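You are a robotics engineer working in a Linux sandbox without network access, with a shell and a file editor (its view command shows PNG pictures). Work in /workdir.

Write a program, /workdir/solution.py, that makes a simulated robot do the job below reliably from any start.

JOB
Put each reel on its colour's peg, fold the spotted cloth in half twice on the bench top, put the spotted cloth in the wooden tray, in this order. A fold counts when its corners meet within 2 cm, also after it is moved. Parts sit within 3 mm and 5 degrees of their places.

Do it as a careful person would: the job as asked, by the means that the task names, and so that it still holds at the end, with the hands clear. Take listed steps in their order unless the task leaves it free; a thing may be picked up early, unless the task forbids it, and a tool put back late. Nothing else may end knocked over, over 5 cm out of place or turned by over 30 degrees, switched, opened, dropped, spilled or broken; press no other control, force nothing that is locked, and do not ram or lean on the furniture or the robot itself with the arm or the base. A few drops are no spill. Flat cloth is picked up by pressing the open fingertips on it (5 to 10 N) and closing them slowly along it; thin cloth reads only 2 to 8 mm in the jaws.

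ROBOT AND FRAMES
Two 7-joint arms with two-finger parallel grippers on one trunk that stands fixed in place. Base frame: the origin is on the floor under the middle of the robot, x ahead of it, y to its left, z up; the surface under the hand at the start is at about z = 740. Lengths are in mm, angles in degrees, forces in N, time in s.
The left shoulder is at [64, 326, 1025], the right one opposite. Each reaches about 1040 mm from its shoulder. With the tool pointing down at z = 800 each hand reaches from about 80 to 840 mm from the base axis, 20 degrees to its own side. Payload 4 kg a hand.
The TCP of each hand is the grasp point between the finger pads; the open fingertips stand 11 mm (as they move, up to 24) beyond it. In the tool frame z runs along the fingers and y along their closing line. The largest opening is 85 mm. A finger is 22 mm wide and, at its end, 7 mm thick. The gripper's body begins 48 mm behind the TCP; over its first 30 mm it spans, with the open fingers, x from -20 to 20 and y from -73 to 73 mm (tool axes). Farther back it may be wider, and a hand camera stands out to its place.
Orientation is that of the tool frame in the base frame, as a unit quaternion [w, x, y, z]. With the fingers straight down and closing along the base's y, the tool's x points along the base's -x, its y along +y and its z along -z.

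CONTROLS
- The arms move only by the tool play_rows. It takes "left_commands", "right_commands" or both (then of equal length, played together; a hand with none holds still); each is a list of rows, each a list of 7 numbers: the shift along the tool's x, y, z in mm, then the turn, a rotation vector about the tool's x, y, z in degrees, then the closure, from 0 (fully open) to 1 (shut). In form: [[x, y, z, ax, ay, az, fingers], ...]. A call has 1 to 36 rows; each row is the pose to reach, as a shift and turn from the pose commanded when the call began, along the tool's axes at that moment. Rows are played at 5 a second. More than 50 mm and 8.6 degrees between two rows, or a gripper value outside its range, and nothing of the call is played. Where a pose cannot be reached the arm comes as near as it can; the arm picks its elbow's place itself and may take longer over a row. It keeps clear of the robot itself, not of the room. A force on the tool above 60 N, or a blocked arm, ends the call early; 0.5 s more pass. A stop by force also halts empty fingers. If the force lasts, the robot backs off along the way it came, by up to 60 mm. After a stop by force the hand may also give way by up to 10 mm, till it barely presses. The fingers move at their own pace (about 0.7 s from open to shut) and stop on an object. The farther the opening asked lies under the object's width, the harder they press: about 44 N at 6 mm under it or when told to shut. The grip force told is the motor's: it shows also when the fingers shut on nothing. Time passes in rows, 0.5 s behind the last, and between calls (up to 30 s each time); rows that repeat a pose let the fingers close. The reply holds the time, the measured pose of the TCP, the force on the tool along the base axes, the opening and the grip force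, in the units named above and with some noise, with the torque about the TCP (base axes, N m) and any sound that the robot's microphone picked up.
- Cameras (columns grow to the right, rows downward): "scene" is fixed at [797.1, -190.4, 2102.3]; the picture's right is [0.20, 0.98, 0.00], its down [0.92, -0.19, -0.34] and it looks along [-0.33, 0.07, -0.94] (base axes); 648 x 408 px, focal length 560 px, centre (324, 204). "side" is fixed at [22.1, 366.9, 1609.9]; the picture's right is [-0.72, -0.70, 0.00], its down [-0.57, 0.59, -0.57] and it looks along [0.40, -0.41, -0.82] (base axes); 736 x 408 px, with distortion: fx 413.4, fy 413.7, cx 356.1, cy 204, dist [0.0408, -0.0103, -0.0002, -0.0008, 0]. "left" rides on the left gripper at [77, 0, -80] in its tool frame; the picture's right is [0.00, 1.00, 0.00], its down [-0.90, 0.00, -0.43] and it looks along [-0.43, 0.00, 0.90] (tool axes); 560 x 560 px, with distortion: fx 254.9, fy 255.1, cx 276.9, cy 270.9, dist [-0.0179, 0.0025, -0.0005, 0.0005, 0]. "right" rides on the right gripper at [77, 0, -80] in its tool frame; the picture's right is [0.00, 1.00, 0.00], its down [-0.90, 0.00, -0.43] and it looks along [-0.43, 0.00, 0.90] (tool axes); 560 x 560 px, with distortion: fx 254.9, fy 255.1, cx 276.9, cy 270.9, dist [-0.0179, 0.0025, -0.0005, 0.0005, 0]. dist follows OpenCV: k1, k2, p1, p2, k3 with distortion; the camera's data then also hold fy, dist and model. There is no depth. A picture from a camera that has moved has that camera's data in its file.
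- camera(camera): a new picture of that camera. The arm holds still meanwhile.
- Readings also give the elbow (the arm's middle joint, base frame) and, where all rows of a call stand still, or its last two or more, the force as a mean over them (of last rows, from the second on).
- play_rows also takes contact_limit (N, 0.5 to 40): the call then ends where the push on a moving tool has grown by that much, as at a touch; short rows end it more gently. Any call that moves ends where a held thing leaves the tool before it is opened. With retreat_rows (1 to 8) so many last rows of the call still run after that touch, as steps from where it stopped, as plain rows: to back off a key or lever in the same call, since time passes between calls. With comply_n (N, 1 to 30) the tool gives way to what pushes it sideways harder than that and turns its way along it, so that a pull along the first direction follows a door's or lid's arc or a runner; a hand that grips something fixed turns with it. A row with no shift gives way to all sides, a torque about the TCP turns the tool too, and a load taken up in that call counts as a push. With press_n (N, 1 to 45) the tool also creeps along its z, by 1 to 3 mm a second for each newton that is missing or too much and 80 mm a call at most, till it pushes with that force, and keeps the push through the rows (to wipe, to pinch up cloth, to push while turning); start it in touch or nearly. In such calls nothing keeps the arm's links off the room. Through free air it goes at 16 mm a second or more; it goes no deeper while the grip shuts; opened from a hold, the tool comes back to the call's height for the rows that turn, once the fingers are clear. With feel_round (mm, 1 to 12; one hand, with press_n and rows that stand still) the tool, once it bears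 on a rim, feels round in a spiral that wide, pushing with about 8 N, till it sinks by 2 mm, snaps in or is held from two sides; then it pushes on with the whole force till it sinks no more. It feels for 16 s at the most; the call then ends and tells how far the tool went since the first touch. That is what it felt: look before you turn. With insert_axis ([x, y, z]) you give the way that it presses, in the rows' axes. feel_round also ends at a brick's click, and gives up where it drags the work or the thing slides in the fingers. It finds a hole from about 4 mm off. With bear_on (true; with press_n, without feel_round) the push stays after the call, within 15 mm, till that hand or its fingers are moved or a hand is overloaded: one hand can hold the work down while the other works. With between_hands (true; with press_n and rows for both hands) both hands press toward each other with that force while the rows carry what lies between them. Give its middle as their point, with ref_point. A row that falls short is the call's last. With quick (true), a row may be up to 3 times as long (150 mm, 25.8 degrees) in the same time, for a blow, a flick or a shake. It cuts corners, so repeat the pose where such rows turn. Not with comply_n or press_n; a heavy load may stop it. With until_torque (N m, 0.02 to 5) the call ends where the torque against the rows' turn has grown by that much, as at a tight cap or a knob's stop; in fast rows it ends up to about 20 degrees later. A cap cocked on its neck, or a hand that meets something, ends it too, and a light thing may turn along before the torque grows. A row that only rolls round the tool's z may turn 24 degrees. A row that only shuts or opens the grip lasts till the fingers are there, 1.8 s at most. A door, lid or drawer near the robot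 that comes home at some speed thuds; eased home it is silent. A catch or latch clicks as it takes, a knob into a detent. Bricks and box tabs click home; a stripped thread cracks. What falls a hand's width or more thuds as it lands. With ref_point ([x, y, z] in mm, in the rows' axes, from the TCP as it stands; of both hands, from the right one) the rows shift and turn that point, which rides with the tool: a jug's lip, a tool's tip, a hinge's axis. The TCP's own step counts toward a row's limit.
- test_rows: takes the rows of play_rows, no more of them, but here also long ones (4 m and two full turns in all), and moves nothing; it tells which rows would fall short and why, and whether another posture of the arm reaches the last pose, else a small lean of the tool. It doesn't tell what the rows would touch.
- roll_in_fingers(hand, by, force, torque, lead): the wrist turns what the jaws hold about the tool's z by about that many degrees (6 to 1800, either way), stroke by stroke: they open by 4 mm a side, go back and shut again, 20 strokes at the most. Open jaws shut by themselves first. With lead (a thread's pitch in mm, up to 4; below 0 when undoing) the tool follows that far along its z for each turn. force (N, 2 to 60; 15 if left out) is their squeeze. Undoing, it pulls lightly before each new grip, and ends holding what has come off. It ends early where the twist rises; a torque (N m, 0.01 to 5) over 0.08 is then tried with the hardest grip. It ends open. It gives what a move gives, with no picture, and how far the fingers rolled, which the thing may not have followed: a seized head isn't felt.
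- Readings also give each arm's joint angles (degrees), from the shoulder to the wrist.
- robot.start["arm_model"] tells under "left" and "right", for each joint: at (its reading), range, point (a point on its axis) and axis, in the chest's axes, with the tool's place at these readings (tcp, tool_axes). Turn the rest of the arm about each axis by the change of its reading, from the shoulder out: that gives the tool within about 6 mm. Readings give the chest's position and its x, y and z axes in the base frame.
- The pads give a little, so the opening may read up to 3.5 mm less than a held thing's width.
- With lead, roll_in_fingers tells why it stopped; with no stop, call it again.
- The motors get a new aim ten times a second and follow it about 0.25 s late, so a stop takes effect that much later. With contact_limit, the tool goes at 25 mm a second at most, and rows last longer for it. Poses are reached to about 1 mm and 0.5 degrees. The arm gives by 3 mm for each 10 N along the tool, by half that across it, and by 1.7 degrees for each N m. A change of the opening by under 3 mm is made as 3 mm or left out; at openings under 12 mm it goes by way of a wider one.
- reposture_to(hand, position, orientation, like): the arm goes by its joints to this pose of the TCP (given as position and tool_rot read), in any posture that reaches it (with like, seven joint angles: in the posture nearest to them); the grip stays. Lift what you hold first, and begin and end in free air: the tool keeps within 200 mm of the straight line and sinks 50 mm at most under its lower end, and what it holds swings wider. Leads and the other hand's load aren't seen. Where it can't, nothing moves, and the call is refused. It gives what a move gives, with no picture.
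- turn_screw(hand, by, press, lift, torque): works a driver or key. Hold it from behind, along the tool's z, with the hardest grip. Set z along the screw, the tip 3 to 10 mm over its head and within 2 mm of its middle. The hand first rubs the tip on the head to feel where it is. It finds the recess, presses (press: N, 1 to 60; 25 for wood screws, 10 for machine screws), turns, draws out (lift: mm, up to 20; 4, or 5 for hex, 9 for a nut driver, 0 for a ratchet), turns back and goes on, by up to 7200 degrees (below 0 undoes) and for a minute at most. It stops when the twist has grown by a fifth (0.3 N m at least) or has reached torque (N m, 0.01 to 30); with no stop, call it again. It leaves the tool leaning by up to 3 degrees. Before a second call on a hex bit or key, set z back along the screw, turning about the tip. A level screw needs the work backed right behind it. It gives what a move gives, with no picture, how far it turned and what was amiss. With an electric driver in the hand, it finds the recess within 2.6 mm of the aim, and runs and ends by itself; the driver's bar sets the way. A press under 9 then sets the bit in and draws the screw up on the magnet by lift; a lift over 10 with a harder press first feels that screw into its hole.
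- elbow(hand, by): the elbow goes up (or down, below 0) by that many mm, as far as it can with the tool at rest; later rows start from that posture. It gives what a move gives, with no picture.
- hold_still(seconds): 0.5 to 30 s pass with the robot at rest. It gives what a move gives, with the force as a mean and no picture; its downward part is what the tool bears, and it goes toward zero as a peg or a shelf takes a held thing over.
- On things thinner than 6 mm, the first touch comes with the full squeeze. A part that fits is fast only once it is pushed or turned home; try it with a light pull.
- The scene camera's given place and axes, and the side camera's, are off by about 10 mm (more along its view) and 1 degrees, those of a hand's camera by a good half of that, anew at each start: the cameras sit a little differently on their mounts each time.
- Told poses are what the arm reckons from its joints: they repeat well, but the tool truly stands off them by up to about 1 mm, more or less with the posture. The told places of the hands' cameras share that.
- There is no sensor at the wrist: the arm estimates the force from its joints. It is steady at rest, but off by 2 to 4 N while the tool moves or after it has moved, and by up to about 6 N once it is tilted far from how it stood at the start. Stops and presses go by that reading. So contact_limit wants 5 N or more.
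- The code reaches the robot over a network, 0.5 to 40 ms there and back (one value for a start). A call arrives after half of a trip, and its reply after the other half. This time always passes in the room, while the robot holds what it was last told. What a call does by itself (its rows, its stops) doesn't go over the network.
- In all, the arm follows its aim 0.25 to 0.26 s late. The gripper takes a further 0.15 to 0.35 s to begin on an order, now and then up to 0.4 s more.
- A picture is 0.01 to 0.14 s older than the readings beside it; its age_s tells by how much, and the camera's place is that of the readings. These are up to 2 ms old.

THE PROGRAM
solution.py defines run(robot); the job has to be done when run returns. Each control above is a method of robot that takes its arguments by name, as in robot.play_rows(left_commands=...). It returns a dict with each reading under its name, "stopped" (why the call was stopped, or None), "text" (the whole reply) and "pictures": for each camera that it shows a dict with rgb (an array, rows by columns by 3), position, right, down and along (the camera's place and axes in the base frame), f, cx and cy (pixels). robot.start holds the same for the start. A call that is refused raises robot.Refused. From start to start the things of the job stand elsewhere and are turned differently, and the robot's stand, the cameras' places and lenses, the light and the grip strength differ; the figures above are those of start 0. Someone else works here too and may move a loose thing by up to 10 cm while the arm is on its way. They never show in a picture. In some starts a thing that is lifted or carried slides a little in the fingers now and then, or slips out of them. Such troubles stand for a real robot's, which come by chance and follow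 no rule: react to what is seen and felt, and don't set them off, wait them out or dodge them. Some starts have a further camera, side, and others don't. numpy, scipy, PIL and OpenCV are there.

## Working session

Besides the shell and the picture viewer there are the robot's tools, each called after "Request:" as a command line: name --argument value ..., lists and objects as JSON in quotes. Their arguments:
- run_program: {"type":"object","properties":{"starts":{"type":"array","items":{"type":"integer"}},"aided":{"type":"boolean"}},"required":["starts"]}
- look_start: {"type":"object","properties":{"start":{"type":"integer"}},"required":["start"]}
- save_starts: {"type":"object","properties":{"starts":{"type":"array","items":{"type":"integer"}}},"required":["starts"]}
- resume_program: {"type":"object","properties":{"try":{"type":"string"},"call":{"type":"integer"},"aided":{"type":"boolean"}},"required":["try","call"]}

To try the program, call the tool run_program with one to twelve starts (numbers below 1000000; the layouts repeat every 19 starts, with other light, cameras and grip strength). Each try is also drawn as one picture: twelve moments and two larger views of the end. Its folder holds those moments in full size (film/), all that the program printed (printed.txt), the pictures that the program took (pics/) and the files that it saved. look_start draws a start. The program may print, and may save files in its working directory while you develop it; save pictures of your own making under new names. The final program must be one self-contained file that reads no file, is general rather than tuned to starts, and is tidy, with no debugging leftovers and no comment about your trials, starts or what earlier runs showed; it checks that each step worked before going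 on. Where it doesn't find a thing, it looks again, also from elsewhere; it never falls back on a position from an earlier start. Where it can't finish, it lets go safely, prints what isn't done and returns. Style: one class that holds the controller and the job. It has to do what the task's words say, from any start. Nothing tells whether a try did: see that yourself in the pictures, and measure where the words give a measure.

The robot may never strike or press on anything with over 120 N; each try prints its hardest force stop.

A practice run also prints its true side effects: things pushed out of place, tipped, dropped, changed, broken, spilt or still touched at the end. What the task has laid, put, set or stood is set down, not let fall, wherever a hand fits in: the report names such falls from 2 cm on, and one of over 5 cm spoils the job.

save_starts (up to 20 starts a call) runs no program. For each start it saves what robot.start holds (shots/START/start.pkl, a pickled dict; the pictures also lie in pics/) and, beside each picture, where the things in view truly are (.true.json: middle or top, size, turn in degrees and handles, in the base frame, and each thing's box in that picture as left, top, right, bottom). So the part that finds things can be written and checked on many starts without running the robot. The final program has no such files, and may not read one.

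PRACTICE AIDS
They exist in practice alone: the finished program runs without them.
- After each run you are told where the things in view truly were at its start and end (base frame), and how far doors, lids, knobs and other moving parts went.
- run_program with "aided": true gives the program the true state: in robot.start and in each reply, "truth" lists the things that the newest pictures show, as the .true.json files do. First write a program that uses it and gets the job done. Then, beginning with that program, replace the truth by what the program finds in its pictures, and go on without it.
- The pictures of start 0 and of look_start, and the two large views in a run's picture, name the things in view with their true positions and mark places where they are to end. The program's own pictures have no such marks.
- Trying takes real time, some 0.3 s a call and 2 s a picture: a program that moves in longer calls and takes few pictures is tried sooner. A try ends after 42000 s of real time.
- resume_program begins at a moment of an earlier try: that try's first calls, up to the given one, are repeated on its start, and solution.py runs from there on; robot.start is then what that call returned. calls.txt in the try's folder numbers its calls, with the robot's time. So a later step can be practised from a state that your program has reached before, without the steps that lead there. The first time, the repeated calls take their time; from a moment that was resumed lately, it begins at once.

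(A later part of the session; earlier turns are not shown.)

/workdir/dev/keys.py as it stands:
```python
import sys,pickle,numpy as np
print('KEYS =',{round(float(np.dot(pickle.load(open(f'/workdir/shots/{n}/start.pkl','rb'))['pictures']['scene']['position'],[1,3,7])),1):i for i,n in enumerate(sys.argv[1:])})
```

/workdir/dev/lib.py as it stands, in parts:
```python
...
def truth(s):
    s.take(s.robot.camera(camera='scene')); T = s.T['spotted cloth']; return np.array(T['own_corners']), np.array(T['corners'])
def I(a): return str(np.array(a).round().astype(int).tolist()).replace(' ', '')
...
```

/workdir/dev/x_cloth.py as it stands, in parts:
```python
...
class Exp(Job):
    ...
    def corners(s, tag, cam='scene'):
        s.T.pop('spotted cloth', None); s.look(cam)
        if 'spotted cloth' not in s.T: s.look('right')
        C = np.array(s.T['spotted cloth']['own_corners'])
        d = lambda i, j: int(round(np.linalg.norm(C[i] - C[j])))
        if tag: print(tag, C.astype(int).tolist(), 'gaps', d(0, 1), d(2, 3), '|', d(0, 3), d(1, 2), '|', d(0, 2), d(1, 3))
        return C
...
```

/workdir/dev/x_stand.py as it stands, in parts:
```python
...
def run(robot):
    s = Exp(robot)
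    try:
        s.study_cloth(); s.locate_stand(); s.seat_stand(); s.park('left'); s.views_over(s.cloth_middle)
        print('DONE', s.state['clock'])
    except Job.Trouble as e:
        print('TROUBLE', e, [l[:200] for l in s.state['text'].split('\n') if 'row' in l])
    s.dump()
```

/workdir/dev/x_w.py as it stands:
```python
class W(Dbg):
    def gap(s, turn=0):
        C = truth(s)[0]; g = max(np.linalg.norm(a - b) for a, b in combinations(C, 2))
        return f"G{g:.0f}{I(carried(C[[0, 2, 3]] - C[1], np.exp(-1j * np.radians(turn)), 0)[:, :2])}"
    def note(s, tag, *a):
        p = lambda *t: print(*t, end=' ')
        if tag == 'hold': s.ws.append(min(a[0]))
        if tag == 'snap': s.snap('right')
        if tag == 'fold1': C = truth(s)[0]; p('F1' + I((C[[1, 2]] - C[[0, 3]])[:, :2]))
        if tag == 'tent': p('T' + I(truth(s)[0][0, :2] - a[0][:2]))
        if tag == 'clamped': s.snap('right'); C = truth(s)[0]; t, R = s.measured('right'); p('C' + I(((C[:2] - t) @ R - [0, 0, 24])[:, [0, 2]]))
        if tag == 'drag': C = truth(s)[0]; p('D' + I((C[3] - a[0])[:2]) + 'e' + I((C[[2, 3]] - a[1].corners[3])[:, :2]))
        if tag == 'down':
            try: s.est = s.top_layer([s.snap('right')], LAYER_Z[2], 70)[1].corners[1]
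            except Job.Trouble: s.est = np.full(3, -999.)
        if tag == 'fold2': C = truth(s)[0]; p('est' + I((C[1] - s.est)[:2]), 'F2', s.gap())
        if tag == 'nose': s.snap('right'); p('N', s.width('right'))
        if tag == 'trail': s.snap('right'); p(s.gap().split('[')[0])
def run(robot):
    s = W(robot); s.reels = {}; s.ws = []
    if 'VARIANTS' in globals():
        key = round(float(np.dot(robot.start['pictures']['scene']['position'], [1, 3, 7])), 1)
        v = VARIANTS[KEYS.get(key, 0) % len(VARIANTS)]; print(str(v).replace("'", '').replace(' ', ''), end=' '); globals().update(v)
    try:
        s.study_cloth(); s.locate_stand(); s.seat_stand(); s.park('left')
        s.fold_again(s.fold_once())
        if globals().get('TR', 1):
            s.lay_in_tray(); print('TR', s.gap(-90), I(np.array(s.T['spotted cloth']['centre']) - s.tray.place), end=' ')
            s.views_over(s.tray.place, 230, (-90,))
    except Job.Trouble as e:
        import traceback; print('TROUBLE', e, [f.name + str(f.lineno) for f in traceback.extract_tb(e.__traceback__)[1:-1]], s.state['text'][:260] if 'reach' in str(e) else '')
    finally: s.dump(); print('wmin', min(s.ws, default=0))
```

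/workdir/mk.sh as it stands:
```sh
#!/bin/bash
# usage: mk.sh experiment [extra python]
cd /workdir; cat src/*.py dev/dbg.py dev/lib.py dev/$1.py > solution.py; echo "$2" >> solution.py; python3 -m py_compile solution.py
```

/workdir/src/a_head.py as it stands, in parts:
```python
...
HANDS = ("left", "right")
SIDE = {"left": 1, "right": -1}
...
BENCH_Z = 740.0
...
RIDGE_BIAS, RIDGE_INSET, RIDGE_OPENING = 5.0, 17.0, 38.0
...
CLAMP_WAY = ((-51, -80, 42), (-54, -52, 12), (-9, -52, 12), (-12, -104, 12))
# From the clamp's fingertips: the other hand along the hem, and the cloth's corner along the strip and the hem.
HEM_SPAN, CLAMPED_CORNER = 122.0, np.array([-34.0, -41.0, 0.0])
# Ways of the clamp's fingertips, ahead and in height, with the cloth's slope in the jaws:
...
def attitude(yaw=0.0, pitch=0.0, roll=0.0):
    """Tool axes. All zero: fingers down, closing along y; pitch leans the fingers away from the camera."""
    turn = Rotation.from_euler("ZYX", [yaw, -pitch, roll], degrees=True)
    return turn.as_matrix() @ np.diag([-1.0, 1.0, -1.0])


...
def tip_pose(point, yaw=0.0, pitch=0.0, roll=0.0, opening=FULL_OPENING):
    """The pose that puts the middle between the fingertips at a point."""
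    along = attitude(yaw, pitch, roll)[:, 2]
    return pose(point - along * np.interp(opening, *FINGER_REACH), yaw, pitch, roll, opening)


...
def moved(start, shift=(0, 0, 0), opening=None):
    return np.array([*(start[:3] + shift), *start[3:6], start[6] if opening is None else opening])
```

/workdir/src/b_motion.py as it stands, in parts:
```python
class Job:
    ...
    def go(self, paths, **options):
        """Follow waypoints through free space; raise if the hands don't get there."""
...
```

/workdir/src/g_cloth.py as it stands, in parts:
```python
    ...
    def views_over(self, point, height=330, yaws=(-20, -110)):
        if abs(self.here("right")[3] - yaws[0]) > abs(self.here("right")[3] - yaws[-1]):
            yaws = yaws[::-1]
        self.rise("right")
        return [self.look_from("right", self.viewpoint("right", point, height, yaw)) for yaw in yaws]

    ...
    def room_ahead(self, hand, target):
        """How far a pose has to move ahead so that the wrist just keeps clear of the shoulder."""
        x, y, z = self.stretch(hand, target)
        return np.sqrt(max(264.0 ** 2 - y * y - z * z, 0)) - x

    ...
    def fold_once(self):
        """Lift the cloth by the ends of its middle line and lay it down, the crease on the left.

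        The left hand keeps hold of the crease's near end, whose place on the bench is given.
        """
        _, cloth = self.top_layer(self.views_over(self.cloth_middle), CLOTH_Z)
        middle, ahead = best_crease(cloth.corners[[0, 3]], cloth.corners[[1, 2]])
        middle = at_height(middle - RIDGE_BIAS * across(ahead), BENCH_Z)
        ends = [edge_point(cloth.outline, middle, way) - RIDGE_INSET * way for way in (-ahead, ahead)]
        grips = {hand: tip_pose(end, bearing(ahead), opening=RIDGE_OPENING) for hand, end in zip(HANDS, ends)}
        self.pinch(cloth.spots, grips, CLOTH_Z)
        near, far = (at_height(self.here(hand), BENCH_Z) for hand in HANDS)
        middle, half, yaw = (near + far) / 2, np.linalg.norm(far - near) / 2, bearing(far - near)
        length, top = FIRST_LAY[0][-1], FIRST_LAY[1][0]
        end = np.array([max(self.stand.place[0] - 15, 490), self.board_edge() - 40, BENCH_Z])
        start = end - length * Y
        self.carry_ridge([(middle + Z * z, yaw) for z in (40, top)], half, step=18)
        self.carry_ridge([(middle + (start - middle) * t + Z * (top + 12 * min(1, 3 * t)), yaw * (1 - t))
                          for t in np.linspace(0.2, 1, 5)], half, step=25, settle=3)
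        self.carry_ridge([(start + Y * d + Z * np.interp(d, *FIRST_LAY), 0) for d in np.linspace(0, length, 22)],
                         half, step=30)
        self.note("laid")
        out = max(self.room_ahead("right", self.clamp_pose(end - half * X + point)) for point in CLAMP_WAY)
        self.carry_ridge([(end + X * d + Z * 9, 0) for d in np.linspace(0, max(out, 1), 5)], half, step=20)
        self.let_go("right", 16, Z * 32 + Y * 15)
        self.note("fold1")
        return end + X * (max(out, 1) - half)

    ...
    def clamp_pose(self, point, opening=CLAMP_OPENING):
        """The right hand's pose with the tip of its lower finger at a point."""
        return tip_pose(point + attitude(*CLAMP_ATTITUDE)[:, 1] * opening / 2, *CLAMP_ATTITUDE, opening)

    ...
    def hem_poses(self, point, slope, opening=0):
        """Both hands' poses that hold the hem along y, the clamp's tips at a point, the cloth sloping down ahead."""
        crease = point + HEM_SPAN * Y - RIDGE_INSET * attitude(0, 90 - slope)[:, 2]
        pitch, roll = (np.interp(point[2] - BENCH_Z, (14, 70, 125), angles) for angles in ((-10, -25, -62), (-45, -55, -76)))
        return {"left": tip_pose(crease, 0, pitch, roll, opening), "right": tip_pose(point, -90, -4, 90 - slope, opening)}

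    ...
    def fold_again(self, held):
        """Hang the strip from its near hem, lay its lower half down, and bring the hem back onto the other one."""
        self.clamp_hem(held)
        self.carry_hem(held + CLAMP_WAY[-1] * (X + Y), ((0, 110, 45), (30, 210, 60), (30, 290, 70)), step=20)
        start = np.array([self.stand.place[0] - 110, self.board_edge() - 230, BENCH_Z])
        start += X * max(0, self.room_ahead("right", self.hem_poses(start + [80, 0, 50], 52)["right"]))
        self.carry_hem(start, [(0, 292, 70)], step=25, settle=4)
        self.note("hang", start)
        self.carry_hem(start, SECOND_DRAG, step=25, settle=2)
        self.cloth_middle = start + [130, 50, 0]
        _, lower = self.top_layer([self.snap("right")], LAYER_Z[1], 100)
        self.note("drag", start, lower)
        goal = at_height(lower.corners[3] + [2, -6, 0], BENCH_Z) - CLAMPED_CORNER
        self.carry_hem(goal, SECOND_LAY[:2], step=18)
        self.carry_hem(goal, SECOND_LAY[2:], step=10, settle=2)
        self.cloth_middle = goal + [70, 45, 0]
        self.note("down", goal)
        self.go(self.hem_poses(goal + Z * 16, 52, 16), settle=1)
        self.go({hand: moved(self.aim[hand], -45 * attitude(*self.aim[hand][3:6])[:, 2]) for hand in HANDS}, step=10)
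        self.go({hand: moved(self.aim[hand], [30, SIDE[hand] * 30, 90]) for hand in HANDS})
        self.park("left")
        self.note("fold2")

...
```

View /workdir/view/a.png

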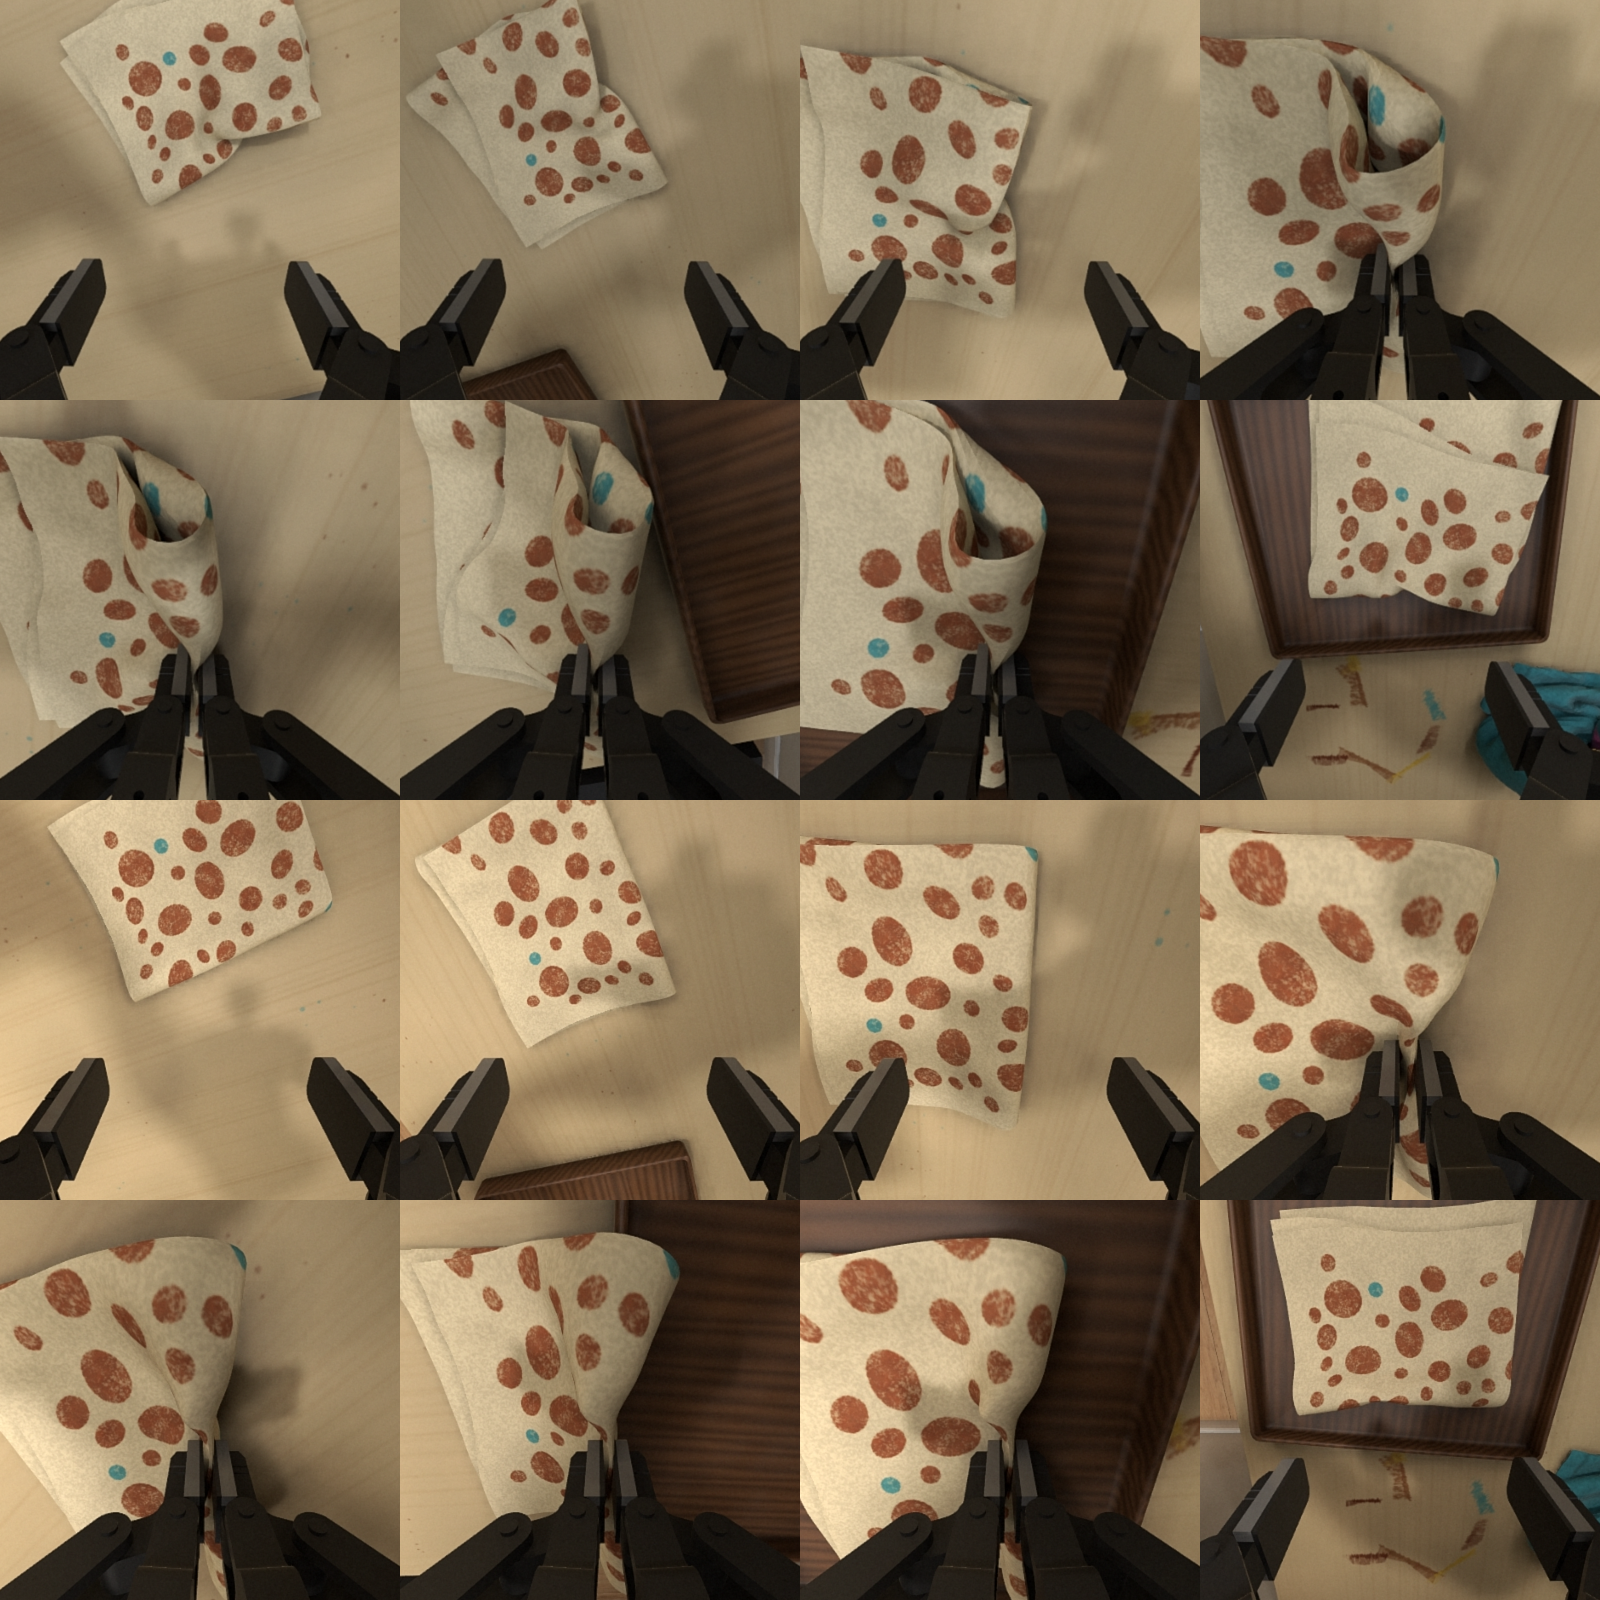

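```bash
cd /workdir && python3 - <<'EOF'
s=open('src/g_cloth.py').read()
s=s.replace("crease = point + HEM_SPAN * Y - RIDGE_INSET * attitude(0, 90 - slope)[:, 2]","crease = point + HEM_SPAN * Y - HEM_BACK * attitude(0, 90 - slope)[:, 2]")
s=s.replace("""        pitch, roll = (np.interp(point[2] - BENCH_Z, (14, 70, 125), angles) for angles in ((-10, -25, -62), (-45, -55, -76)))
""","""        pitch, roll, skew = (np.interp(point[2] - BENCH_Z, (14, 70, 125), angles) for angles in HEM_ANGLES)
""").replace("tip_pose(point, -90, -4, 90 - slope, opening)","tip_pose(point, -90, skew, 90 - slope, opening)")
s=s.replace("""        out = max(self.room_ahead("right", self.clamp_pose(end - half * X + point)) for point in CLAMP_WAY)
""","""        out = max(self.room_ahead("right", self.clamp_pose(end - half * X + point)) for point in CLAMP_WAY)
        out = max(out, 490 + half - end[0])
""").replace("max(out, 1)","out")
s=s.replace("start = np.array([self.stand.place[0] - 110,","start = np.array([max(self.stand.place[0] - 110, 400),")
s=s.replace("lower.corners[3] + [2, -6, 0]","lower.corners[3] + LOWER_MIDDLE")
s=s.replace("""        self.go(self.hem_poses(goal + Z * 16, 52, 16), settle=1)
        self.go({hand: moved(self.aim[hand], -45 * attitude(*self.aim[hand][3:6])[:, 2]) for hand in HANDS}, step=10)
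""","""        slope, opening, back, up = RELEASE
        self.go(self.hem_poses(goal + Z * 14, slope))
        self.go(self.hem_poses(goal + Z * 16, slope, opening), settle=1)
        self.go({"left": moved(self.aim["left"], -45 * attitude(*self.aim["left"][3:6])[:, 2]),
                 "right": moved(self.aim["right"], [-back, 0, up])}, step=10)
""").replace("[30, SIDE[hand] * 30, 90]","[10, SIDE[hand] * 30, 100]")
open('src/g_cloth.py','w').write(s)
h=open('src/a_head.py').read()
h=h.replace("HEM_SPAN, CLAMPED_CORNER = 122.0, np.array([-34.0, -41.0, 0.0])","""HEM_SPAN, HEM_BACK, CLAMPED_CORNER = 122.0, 3.0, np.array([-32.0, -41.0, 0.0])
HEM_ANGLES = ((-10, -25, -66), (-48, -58, -80), (5, 8, 10))
LOWER_MIDDLE = np.array([2.0, -2.0, 0.0])
RELEASE = (52, 16, 28, 35)""")
open('src/a_head.py','w').write(h)
w=open('dev/x_w.py').read()
w=w.replace("LAYER_Z[2], 70)","LAYER_Z[2], 110)").replace("p('est' + I((C[1] - s.est)[:2]), 'F2', s.gap())","p('est' + I((C[1] - s.est)[:2]), 'F2', s.gap()); s.views_over(s.cloth_middle, 230, (-90,))")
w=w.replace("        if tag == 'fold1': C = truth(s)[0]; p('F1' + I((C[[1, 2]] - C[[0, 3]])[:, :2]))\n        if tag == 'tent': p('T' + I(truth(s)[0][0, :2] - a[0][:2]))\n","        if tag == 'fold1': C = truth(s)[0]; p('F1' + I((C[[1, 2]] - C[[0, 3]])[:, :2]))\n")
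w=w.replace("s.state['text'][:260] if 'reach' in str(e) else ''","[l[:200] for l in s.state['text'].split('\\n') if 'reach' in l]")
open('dev/x_w.py','w').write(w)
EOF
./mk.sh x_w "$(python3 dev/keys.py 0 1 3 5 15 18)
TR=0
VARIANTS=[dict(),dict(RELEASE=(52,16,45,0)),dict(HEM_SPAN=126),dict(RELEASE=(72,22,40,8)),dict(RELEASE=(72,22,40,8),HEM_SPAN=126),dict(RELEASE=(72,22,10,45))]"
```

```text
(no output)
```

Request:
run_program --starts '[0,1,3,5,15,18]' --aided true

```text
start 0: the program ran to its end; ended at 98 s after 55 calls; force stops 0; side effects: cover cloth is still touched; picture: runs/073_start0/film.png
truly, at the start (base frame, mm): red waxed thread reel middle [431.0, 271.0, 769.0], turned -25.0 degrees; yellow waxed thread reel middle [553.0, 245.0, 769.0], turned -90.0 degrees; blue waxed thread reel middle [354.0, 322.0, 754.0], turned 174.0 degrees; green waxed thread reel middle [299.0, 238.0, 769.0], turned -101.0 degrees; black waxed thread reel middle [426.0, 216.0, 769.0], turned -104.0 degrees; spotted cloth middle [501.0, -94.0, 741.0], its own corners [[370.0, 112.0, 741.0], [327.0, -248.0, 741.0], [624.0, -292.0, 741.0], [667.0, 68.0, 742.0]], 100% lying open; bench top top [635.0, -155.0, 740.0], turned -90.0 degrees; sewing tray top [391.0, -423.0, 745.0], turned -95.0 degrees; reel board middle [435.0, 200.0, 747.0], turned -90.0 degrees; reel stand middle [435.0, 160.0, 771.0], turned -90.0 degrees; wooden tray middle [391.0, -423.0, 752.0], turned -95.0 degrees
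truly, at the end (base frame, mm): red waxed thread reel middle [431.0, 271.0, 769.0], turned -25.0 degrees; yellow waxed thread reel middle [553.0, 245.0, 769.0], turned -90.0 degrees; blue waxed thread reel middle [354.0, 322.0, 754.0], turned 174.0 degrees; green waxed thread reel middle [299.0, 238.0, 769.0], turned -101.0 degrees; black waxed thread reel middle [426.0, 216.0, 769.0], turned -104.0 degrees; spotted cloth middle [489.0, -240.0, 854.0], its own corners [[331.0, -230.0, 764.0], [339.0, -238.0, 768.0], [639.0, -246.0, 767.0], [631.0, -240.0, 769.0]], 6% lying open; bench top top [635.0, -155.0, 740.0], turned -90.0 degrees; sewing tray top [391.0, -423.0, 745.0], turned -95.0 degrees; wooden tray middle [391.0, -423.0, 752.0], turned -95.0 degrees; teal t-shirt middle [629.0, -646.0, 772.0], its own corners (two of the hem, then the upper outer ends) [[541.0, -654.0, 742.0], [614.0, -641.0, 741.0], [674.0, -744.0, 741.0], [570.0, -570.0, 741.0]], the middle of its top edge [716.0, -669.0, 742.0], 21% lying open
{} TROUBLE a move ended early (out of reach) ['fold_once1131', 'carry_ridge1110'] ['left hand out of reach, approached as far as the arm can: row 10 (row 10: the arm would meet the other arm; short by 9.0 mm and 0.0 degrees)']
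wmin 2.4

start 1: the program ran to its end; ended at 143 s after 81 calls; force stops 0; side effects: cover cloth is still touched; picture: runs/073_start1/film.png
truly, at the start (base frame, mm): red waxed thread reel middle [313.0, 4.0, 754.0], turned -89.0 degrees; yellow waxed thread reel middle [478.0, 118.0, 769.0], turned -160.0 degrees; blue waxed thread reel middle [329.0, 127.0, 760.0], turned -171.0 degrees; green waxed thread reel middle [423.0, 154.0, 764.0], turned 129.0 degrees; black waxed thread reel middle [534.0, 74.0, 769.0], turned -113.0 degrees; spotted cloth middle [568.0, -244.0, 741.0], its own corners [[479.0, -20.0, 757.0], [368.0, -361.0, 741.0], [650.0, -462.0, 741.0], [761.0, -118.0, 742.0]], 100% lying open; bench top top [685.0, -305.0, 740.0], turned -90.0 degrees; sewing tray top [491.0, -572.0, 745.0], turned -90.0 degrees; reel stand middle [485.0, 10.0, 771.0], turned -90.0 degrees; reel board middle [485.0, 50.0, 747.0], turned -90.0 degrees; wooden tray middle [491.0, -572.0, 752.0], turned -90.0 degrees
truly, at the end (base frame, mm): red waxed thread reel middle [313.0, 4.0, 754.0], turned -89.0 degrees; yellow waxed thread reel middle [478.0, 118.0, 769.0], turned -160.0 degrees; blue waxed thread reel middle [329.0, 127.0, 760.0], turned -171.0 degrees; green waxed thread reel middle [423.0, 154.0, 764.0], turned 129.0 degrees; black waxed thread reel middle [534.0, 74.0, 769.0], turned -113.0 degrees; spotted cloth middle [555.0, -229.0, 746.0], its own corners [[482.0, -321.0, 759.0], [493.0, -316.0, 752.0], [486.0, -319.0, 741.0], [487.0, -311.0, 744.0]], 27% lying open; bench top top [685.0, -305.0, 740.0], turned -90.0 degrees; sewing tray top [491.0, -572.0, 745.0], turned -90.0 degrees; reel stand middle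 [485.0, 10.0, 771.0], turned -90.0 degrees; reel board middle [485.0, 50.0, 747.0], turned -90.0 degrees; wooden tray middle [491.0, -572.0, 752.0], turned -90.0 degrees
{RELEASE:(52,16,45,0)} F1[[10,2],[9,-6]] C[[-45,-36],[-37,-32]] D[66,-53]e[[0,-3],[1,4]] TROUBLE a move ended early (out of reach) ['fold_again1196'] ['right hand out of reach, approached as far as the arm can: row 4 (row 4: joint 4 at its end (1 is at the shoulder); short by 7.0 mm and 0.0 degrees)']
wmin 2.0

start 3: the program ran to its end; ended at 150 s after 86 calls; force stops 0; side effects: none; picture: runs/073_start3/film.png
truly, at the start (base frame, mm): red waxed thread reel middle [385.0, 145.0, 769.0], turned -90.0 degrees; yellow waxed thread reel middle [543.0, 57.0, 760.0], turned -76.0 degrees; blue waxed thread reel middle [217.0, 138.0, 754.0], turned -93.0 degrees; green waxed thread reel middle [313.0, 200.0, 760.0], turned -44.0 degrees; black waxed thread reel middle [444.0, 145.0, 769.0], turned -90.0 degrees; spotted cloth middle [462.0, -204.0, 741.0], its own corners [[321.0, -5.0, 741.0], [295.0, -366.0, 741.0], [594.0, -396.0, 741.0], [620.0, -35.0, 742.0]], 100% lying open; bench top top [585.0, -255.0, 740.0], turned -90.0 degrees; sewing tray top [384.0, -513.0, 745.0], turned -85.0 degrees; reel stand middle [385.0, 60.0, 771.0], turned -90.0 degrees; reel board middle [385.0, 100.0, 747.0], turned -90.0 degrees; wooden tray middle [384.0, -513.0, 752.0], turned -85.0 degrees
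truly, at the end (base frame, mm): red waxed thread reel middle [385.0, 145.0, 769.0], turned -90.0 degrees; yellow waxed thread reel middle [543.0, 57.0, 760.0], turned -76.0 degrees; blue waxed thread reel middle [217.0, 138.0, 754.0], turned -93.0 degrees; green waxed thread reel middle [313.0, 200.0, 760.0], turned -44.0 degrees; black waxed thread reel middle [444.0, 145.0, 769.0], turned -90.0 degrees; spotted cloth middle [528.0, -183.0, 747.0], its own corners [[450.0, -269.0, 744.0], [465.0, -267.0, 749.0], [460.0, -275.0, 741.0], [462.0, -269.0, 743.0]], 27% lying open; bench top top [585.0, -255.0, 740.0], turned -90.0 degrees; sewing tray top [384.0, -513.0, 745.0], turned -85.0 degrees; reel board middle [385.0, 100.0, 747.0], turned -90.0 degrees; reel stand middle [385.0, 60.0, 771.0], turned -90.0 degrees; wooden tray middle [384.0, -513.0, 752.0], turned -85.0 degrees
{HEM_SPAN:126} F1[[8,0],[8,-8]] C[[-45,-34],[-37,-32]] D[65,-54]e[[-2,-4],[0,2]] est[1464,732] F2 G16[[-15,-2],[-5,-8],[-3,-2]] TROUBLE a move ended early (out of reach) ['fold_again1200', 'note1310', 'views_over1034', 'look_from443'] ['right hand out of reach, approached as far as the arm can: row 2 (row 2: joint 7 at its end (1 is at the shoulder); short by 17.0 mm and 6.0 degrees)']
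wmin 2.2

start 5: the program ran to its end; ended at 149 s after 87 calls; force stops 0; side effects: none; picture: runs/073_start5/film.png
truly, at the start (base frame, mm): red waxed thread reel middle [266.0, 134.0, 769.0], turned -95.0 degrees; yellow waxed thread reel middle [543.0, 94.0, 760.0], turned 155.0 degrees; blue waxed thread reel middle [252.0, 218.0, 755.0], turned -180.0 degrees; green waxed thread reel middle [361.0, 220.0, 754.0], turned -11.0 degrees; black waxed thread reel middle [444.0, 145.0, 769.0], turned -90.0 degrees; spotted cloth middle [450.0, -199.0, 741.0], its own corners [[318.0, 7.0, 741.0], [276.0, -354.0, 741.0], [573.0, -397.0, 741.0], [615.0, -37.0, 742.0]], 100% lying open; bench top top [585.0, -255.0, 740.0], turned -90.0 degrees; sewing tray top [329.0, -539.0, 745.0], turned -91.0 degrees; reel stand middle [385.0, 60.0, 771.0], turned -90.0 degrees; reel board middle [385.0, 100.0, 747.0], turned -90.0 degrees; wooden tray middle [329.0, -539.0, 752.0], turned -91.0 degrees
truly, at the end (base frame, mm): red waxed thread reel middle [266.0, 134.0, 769.0], turned -95.0 degrees; yellow waxed thread reel middle [543.0, 94.0, 760.0], turned 155.0 degrees; blue waxed thread reel middle [252.0, 218.0, 755.0], turned -180.0 degrees; green waxed thread reel middle [361.0, 220.0, 754.0], turned -11.0 degrees; black waxed thread reel middle [444.0, 145.0, 769.0], turned -90.0 degrees; spotted cloth middle [528.0, -176.0, 745.0], its own corners [[451.0, -264.0, 744.0], [463.0, -259.0, 747.0], [459.0, -270.0, 741.0], [460.0, -264.0, 743.0]], 29% lying open; bench top top [585.0, -255.0, 740.0], turned -90.0 degrees; sewing tray top [329.0, -539.0, 745.0], turned -91.0 degrees; reel board middle [385.0, 100.0, 747.0], turned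 -90.0 degrees; reel stand middle [385.0, 60.0, 771.0], turned -90.0 degrees; wooden tray middle [329.0, -539.0, 752.0], turned -91.0 degrees
{RELEASE:(72,22,40,8)} F1[[6,3],[6,-5]] C[[-43,-32],[-35,-31]] D[63,-49]e[[-1,-4],[-1,2]] est[1462,740] F2 G13[[-12,-5],[-4,-11],[-3,-5]] wmin 2.3

start 15: the program ran to its end; ended at 97 s after 55 calls; force stops 0; side effects: cover cloth is still touched; picture: runs/073_start15/film.png
truly, at the start (base frame, mm): red waxed thread reel middle [535.0, 245.0, 769.0], turned -90.0 degrees; yellow waxed thread reel middle [579.0, 317.0, 755.0], turned -11.0 degrees; blue waxed thread reel middle [427.0, 211.0, 769.0], turned -176.0 degrees; green waxed thread reel middle [480.0, 211.0, 769.0], turned 164.0 degrees; black waxed thread reel middle [666.0, 222.0, 769.0], turned -171.0 degrees; spotted cloth middle [588.0, -108.0, 741.0], its own corners [[496.0, 115.0, 751.0], [390.0, -228.0, 741.0], [673.0, -325.0, 741.0], [779.0, 21.0, 742.0]], 100% lying open; bench top top [735.0, -155.0, 740.0], turned -90.0 degrees; sewing tray top [511.0, -425.0, 745.0], turned -93.0 degrees; reel stand middle [535.0, 160.0, 771.0], turned -90.0 degrees; reel board middle [535.0, 200.0, 747.0], turned -90.0 degrees; wooden tray middle [511.0, -425.0, 752.0], turned -93.0 degrees
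truly, at the end (base frame, mm): red waxed thread reel middle [535.0, 245.0, 769.0], turned -90.0 degrees; yellow waxed thread reel middle [579.0, 317.0, 755.0], turned -11.0 degrees; blue waxed thread reel middle [427.0, 211.0, 769.0], turned -176.0 degrees; green waxed thread reel middle [480.0, 211.0, 769.0], turned 164.0 degrees; black waxed thread reel middle [666.0, 222.0, 769.0], turned -171.0 degrees; spotted cloth middle [564.0, -156.0, 852.0], its own corners [[412.0, -116.0, 762.0], [418.0, -125.0, 766.0], [709.0, -195.0, 767.0], [704.0, -186.0, 769.0]], 8% lying open; bench top top [735.0, -155.0, 740.0], turned -90.0 degrees; sewing tray top [511.0, -425.0, 745.0], turned -93.0 degrees; reel stand middle [535.0, 160.0, 771.0], turned -90.0 degrees; wooden tray middle [511.0, -425.0, 752.0], turned -93.0 degrees; reel board middle [535.0, 200.0, 747.0], turned -90.0 degrees
{RELEASE:(72,22,40,8),HEM_SPAN:126} TROUBLE a move ended early (out of reach) ['fold_once1131', 'carry_ridge1110'] ['left hand out of reach, approached as far as the arm can: row 4 (row 4: the arm would meet the other arm; short by 16.0 mm and 1.0 degrees)']
wmin 2.5

start 18: the program ran to its end; ended at 155 s after 87 calls; force stops 0; side effects: none; picture: runs/073_start18/film.png
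truly, at the start (base frame, mm): red waxed thread reel middle [535.0, 95.0, 769.0], turned -90.0 degrees; yellow waxed thread reel middle [538.0, 173.0, 754.0], turned -1.0 degrees; blue waxed thread reel middle [379.0, 146.0, 760.0], turned 69.0 degrees; green waxed thread reel middle [647.0, 77.0, 769.0], turned -173.0 degrees; black waxed thread reel middle [459.0, 117.0, 769.0], turned -6.0 degrees; spotted cloth middle [526.0, -290.0, 742.0], its own corners [[465.0, -55.0, 741.0], [313.0, -384.0, 740.0], [586.0, -471.0, 795.0], [733.0, -188.0, 742.0]], 100% lying open; bench top top [735.0, -305.0, 740.0], turned -90.0 degrees; sewing tray top [497.0, -576.0, 745.0], turned -95.0 degrees; reel stand middle [535.0, 10.0, 771.0], turned -90.0 degrees; reel board middle [535.0, 50.0, 747.0], turned -90.0 degrees; wooden tray middle [497.0, -576.0, 752.0], turned -95.0 degrees
truly, at the end (base frame, mm): red waxed thread reel middle [535.0, 95.0, 769.0], turned -90.0 degrees; yellow waxed thread reel middle [538.0, 173.0, 754.0], turned -1.0 degrees; blue waxed thread reel middle [379.0, 146.0, 760.0], turned 69.0 degrees; green waxed thread reel middle [647.0, 77.0, 769.0], turned -173.0 degrees; black waxed thread reel middle [459.0, 117.0, 769.0], turned -6.0 degrees; spotted cloth middle [549.0, -222.0, 745.0], its own corners [[470.0, -310.0, 744.0], [483.0, -305.0, 747.0], [477.0, -313.0, 741.0], [480.0, -308.0, 743.0]], 26% lying open; bench top top [735.0, -305.0, 740.0], turned -90.0 degrees; sewing tray top [497.0, -576.0, 745.0], turned -95.0 degrees; reel board middle [535.0, 50.0, 747.0], turned -90.0 degrees; reel stand middle [535.0, 10.0, 771.0], turned -90.0 degrees; wooden tray middle [497.0, -576.0, 752.0], turned -95.0 degrees
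{RELEASE:(72,22,10,45)} F1[[7,2],[8,-6]] C[[-44,-31],[-36,-29]] D[60,-44]e[[-1,-4],[1,2]] est[1482,694] F2 G14[[-13,-5],[-6,-8],[-3,-3]] wmin 2.3
```

```bash
cd /workdir; ls; ls src dev; wc -l src/*.py; cat mk.sh; cat src/a_head.py
```

```text
__pycache__
dev
exp
mk.sh
pics
runs
shots
solution.py
src
start0
view
dev:
all.py
base.py
dbg.py
ds.py
e1.py
e10.py
e11.py
e12.py
e2.py
e3.py
e4.py
e5.py
e6.py
e7.py
e8.py
e9.py
emb.py
emb3.py
keys.py
kin.py
last.py
lib.py
mont.py
multi.py
off.py
old_g_cloth.txt
ov.py
ov2.py
own.py
own2.py
pk.py
reach.py
sheet.py
side.py
t1.py
t2.py
t3.py
t4.py
t5.py
top.py
x_c.py
x_cloth.py
x_data.py
x_fold.py
x_g.py
x_i.py
x_j.py
x_k.py
x_l.py
x_m.py
x_n.py
x_n2.py
x_o.py
x_p.py
x_q.py
x_r.py
x_reels.py
x_s.py
x_stand.py
x_t.py
x_u.py
x_v.py
x_w.py
zoom.py

src:
a_head.py
a_tools.py
b_motion.py
c_sight.py
d_parts.py
e_survey.py
f_reels.py
g_cloth.py
  106 src/a_head.py
  208 src/a_tools.py
  107 src/b_motion.py
  174 src/c_sight.py
  125 src/d_parts.py
   40 src/e_survey.py
  266 src/f_reels.py
  215 src/g_cloth.py
 1241 total
#!/bin/bash
# usage: mk.sh experiment [extra python]
cd /workdir; cat src/*.py dev/dbg.py dev/lib.py dev/$1.py > solution.py; echo "$2" >> solution.py; python3 -m py_compile solution.py
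"""Put the reels on their pegs, fold the spotted cloth twice and lay it in the tray."""
from collections import namedtuple
from itertools import combinations, product

import cv2
import numpy as np
from scipy import ndimage
from scipy.optimize import least_squares
from scipy.sparse.csgraph import connected_components
from scipy.spatial import cKDTree
from scipy.spatial.transform import Rotation

X, Y, Z = np.eye(3)
HANDS = ("left", "right")
SIDE = {"left": 1, "right": -1}
FULL_OPENING = 85.0
FINGER_REACH = ([0, 20, 30, 40, 50, 60, 70, 85], [24, 23.6, 23, 22.1, 20.7, 18.9, 16.4, 11])
FINGER_WIDTH = 22.0
WRIST_BEHIND_TCP = 310.0
CAMERA_IN_TOOL = np.array([77.0, 0.0, -80.0])
EASY_POSTURE = [-10, 25, -35, 85, 15, 75, 140]
BENCH_Z = 740.0
CLOTH_Z = BENCH_Z + 1.5
LAYER_Z = (CLOTH_Z, CLOTH_Z + 2.5, CLOTH_Z + 7.0)
COLOURS = ("red", "yellow", "blue", "green", "black")
DARK = len(COLOURS)
REEL_RADIUS, REEL_LENGTH = 14.5, 40.0
PEG_PITCH, PEG_LENGTH = 49.2, 30.0
# Shifts along the tool's x and y, as complex numbers, by which a reel feels for its peg.
PEG_SEARCH = [0] + [radius * np.exp(1j * np.radians(angle + turn)) for radius, turn in ((1.9, 0), (3.3, 30), (3.8, 0))
                    for angle in (0, 180, 60, 240, 300, 120)]
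DISC_Z = BENCH_Z + 23.3
BOARD_Z = BENCH_Z + 9.0
TRAY_SIZE, TRAY_Z = (255.0, 225.0), BENCH_Z + 25.0
CARRY_Z = BENCH_Z + 112.0
# Yaw, pitch, height and offset from the cloth's middle of the views that calibrate a hand's camera.
CLOTH_VIEWS = ((30, -7, 400, 0, 0), (80, -28, 300, 20, -80), (100, -7, 200, -100, 120),
               (140, 10, 290, 0, 0), (190, -7, 200, 100, 120), (240, -7, 320, -90, -90))

# The fingertips' way, level and in height, that lays the hanging cloth down folded once.
FIRST_LAY = ((0, 15, 160, 200, 320), (181, 174, 154, 134, 6))
# How the middle line is pinched: its shift from the middle, the grips' distance from the hems, the opening.
RIDGE_BIAS, RIDGE_INSET, RIDGE_OPENING = 5.0, 17.0, 38.0
# The raised hem's height, the attitude of the hand that clamps it, and the way of its lower finger under the hem.
TENT_HEIGHT = 95.0
CLAMP_ATTITUDE, CLAMP_OPENING = (-104, -22, 50), 54.0
CLAMP_WAY = ((-51, -80, 42), (-54, -52, 12), (-9, -52, 12), (-12, -104, 12))
# From the clamp's fingertips: the other hand along the hem, and the cloth's corner along the strip and the hem.
HEM_SPAN, HEM_BACK, CLAMPED_CORNER = 122.0, 3.0, np.array([-32.0, -41.0, 0.0])
HEM_ANGLES = ((-10, -25, -66), (-48, -58, -80), (5, 8, 10))
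LOWER_MIDDLE = np.array([2.0, -2.0, 0.0])
RELEASE = (52, 16, 28, 35)
# Ways of the clamp's fingertips, ahead and in height, with the cloth's slope in the jaws:
# one lays the hanging strip's lower half down, the other brings the hem back onto it.
SECOND_DRAG = ((15, 275, 70), (110, 245, 70), (175, 195, 70), (240, 130, 70))
SECOND_LAY = ((85, 108, 62), (35, 68, 55), (10, 35, 52), (0, 14, 52))
# How far inside and outside the packet's crease the fingers come down.
NOSE_INSIDE, NOSE_OUTSIDE = 35.0, 8.0

Part = namedtuple("Part", "place turn score fit")
Cloth = namedtuple("Cloth", "spots outline corners")


def attitude(yaw=0.0, pitch=0.0, roll=0.0):
    """Tool axes. All zero: fingers down, closing along y; pitch leans the fingers away from the camera."""
    turn = Rotation.from_euler("ZYX", [yaw, -pitch, roll], degrees=True)
    return turn.as_matrix() @ np.diag([-1.0, 1.0, -1.0])


def heading(degrees):
    return np.array([np.cos(np.radians(degrees)), np.sin(np.radians(degrees)), 0.0])


def bearing(vector):
    return np.degrees(np.arctan2(vector[1], vector[0]))


def unit(vector):
    return vector / np.linalg.norm(vector, axis=-1, keepdims=True)


def wrap(angle, period=360.0):
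    return (angle + period / 2) % period - period / 2


def pose(point, yaw=0.0, pitch=0.0, roll=0.0, opening=FULL_OPENING):
    """A hand's pose: TCP, attitude and opening in one vector, so that poses can be interpolated."""
    return np.array([*point, yaw, pitch, roll, opening], float)


def tip_pose(point, yaw=0.0, pitch=0.0, roll=0.0, opening=FULL_OPENING):
    """The pose that puts the middle between the fingertips at a point."""
    along = attitude(yaw, pitch, roll)[:, 2]
    return pose(point - along * np.interp(opening, *FINGER_REACH), yaw, pitch, roll, opening)


def corner_pose(point, yaw, pitch, opening=0.0):
    """The pose that puts the lowest edge of the leaning fingertips at a point."""
    edge = attitude(yaw, pitch)[:, 0] * FINGER_WIDTH / 2 * np.clip(pitch / 12, -1, 1)
    return tip_pose(point - edge, yaw, pitch, opening=opening)


def moved(start, shift=(0, 0, 0), opening=None):
    return np.array([*(start[:3] + shift), *start[3:6], start[6] if opening is None else opening])
```

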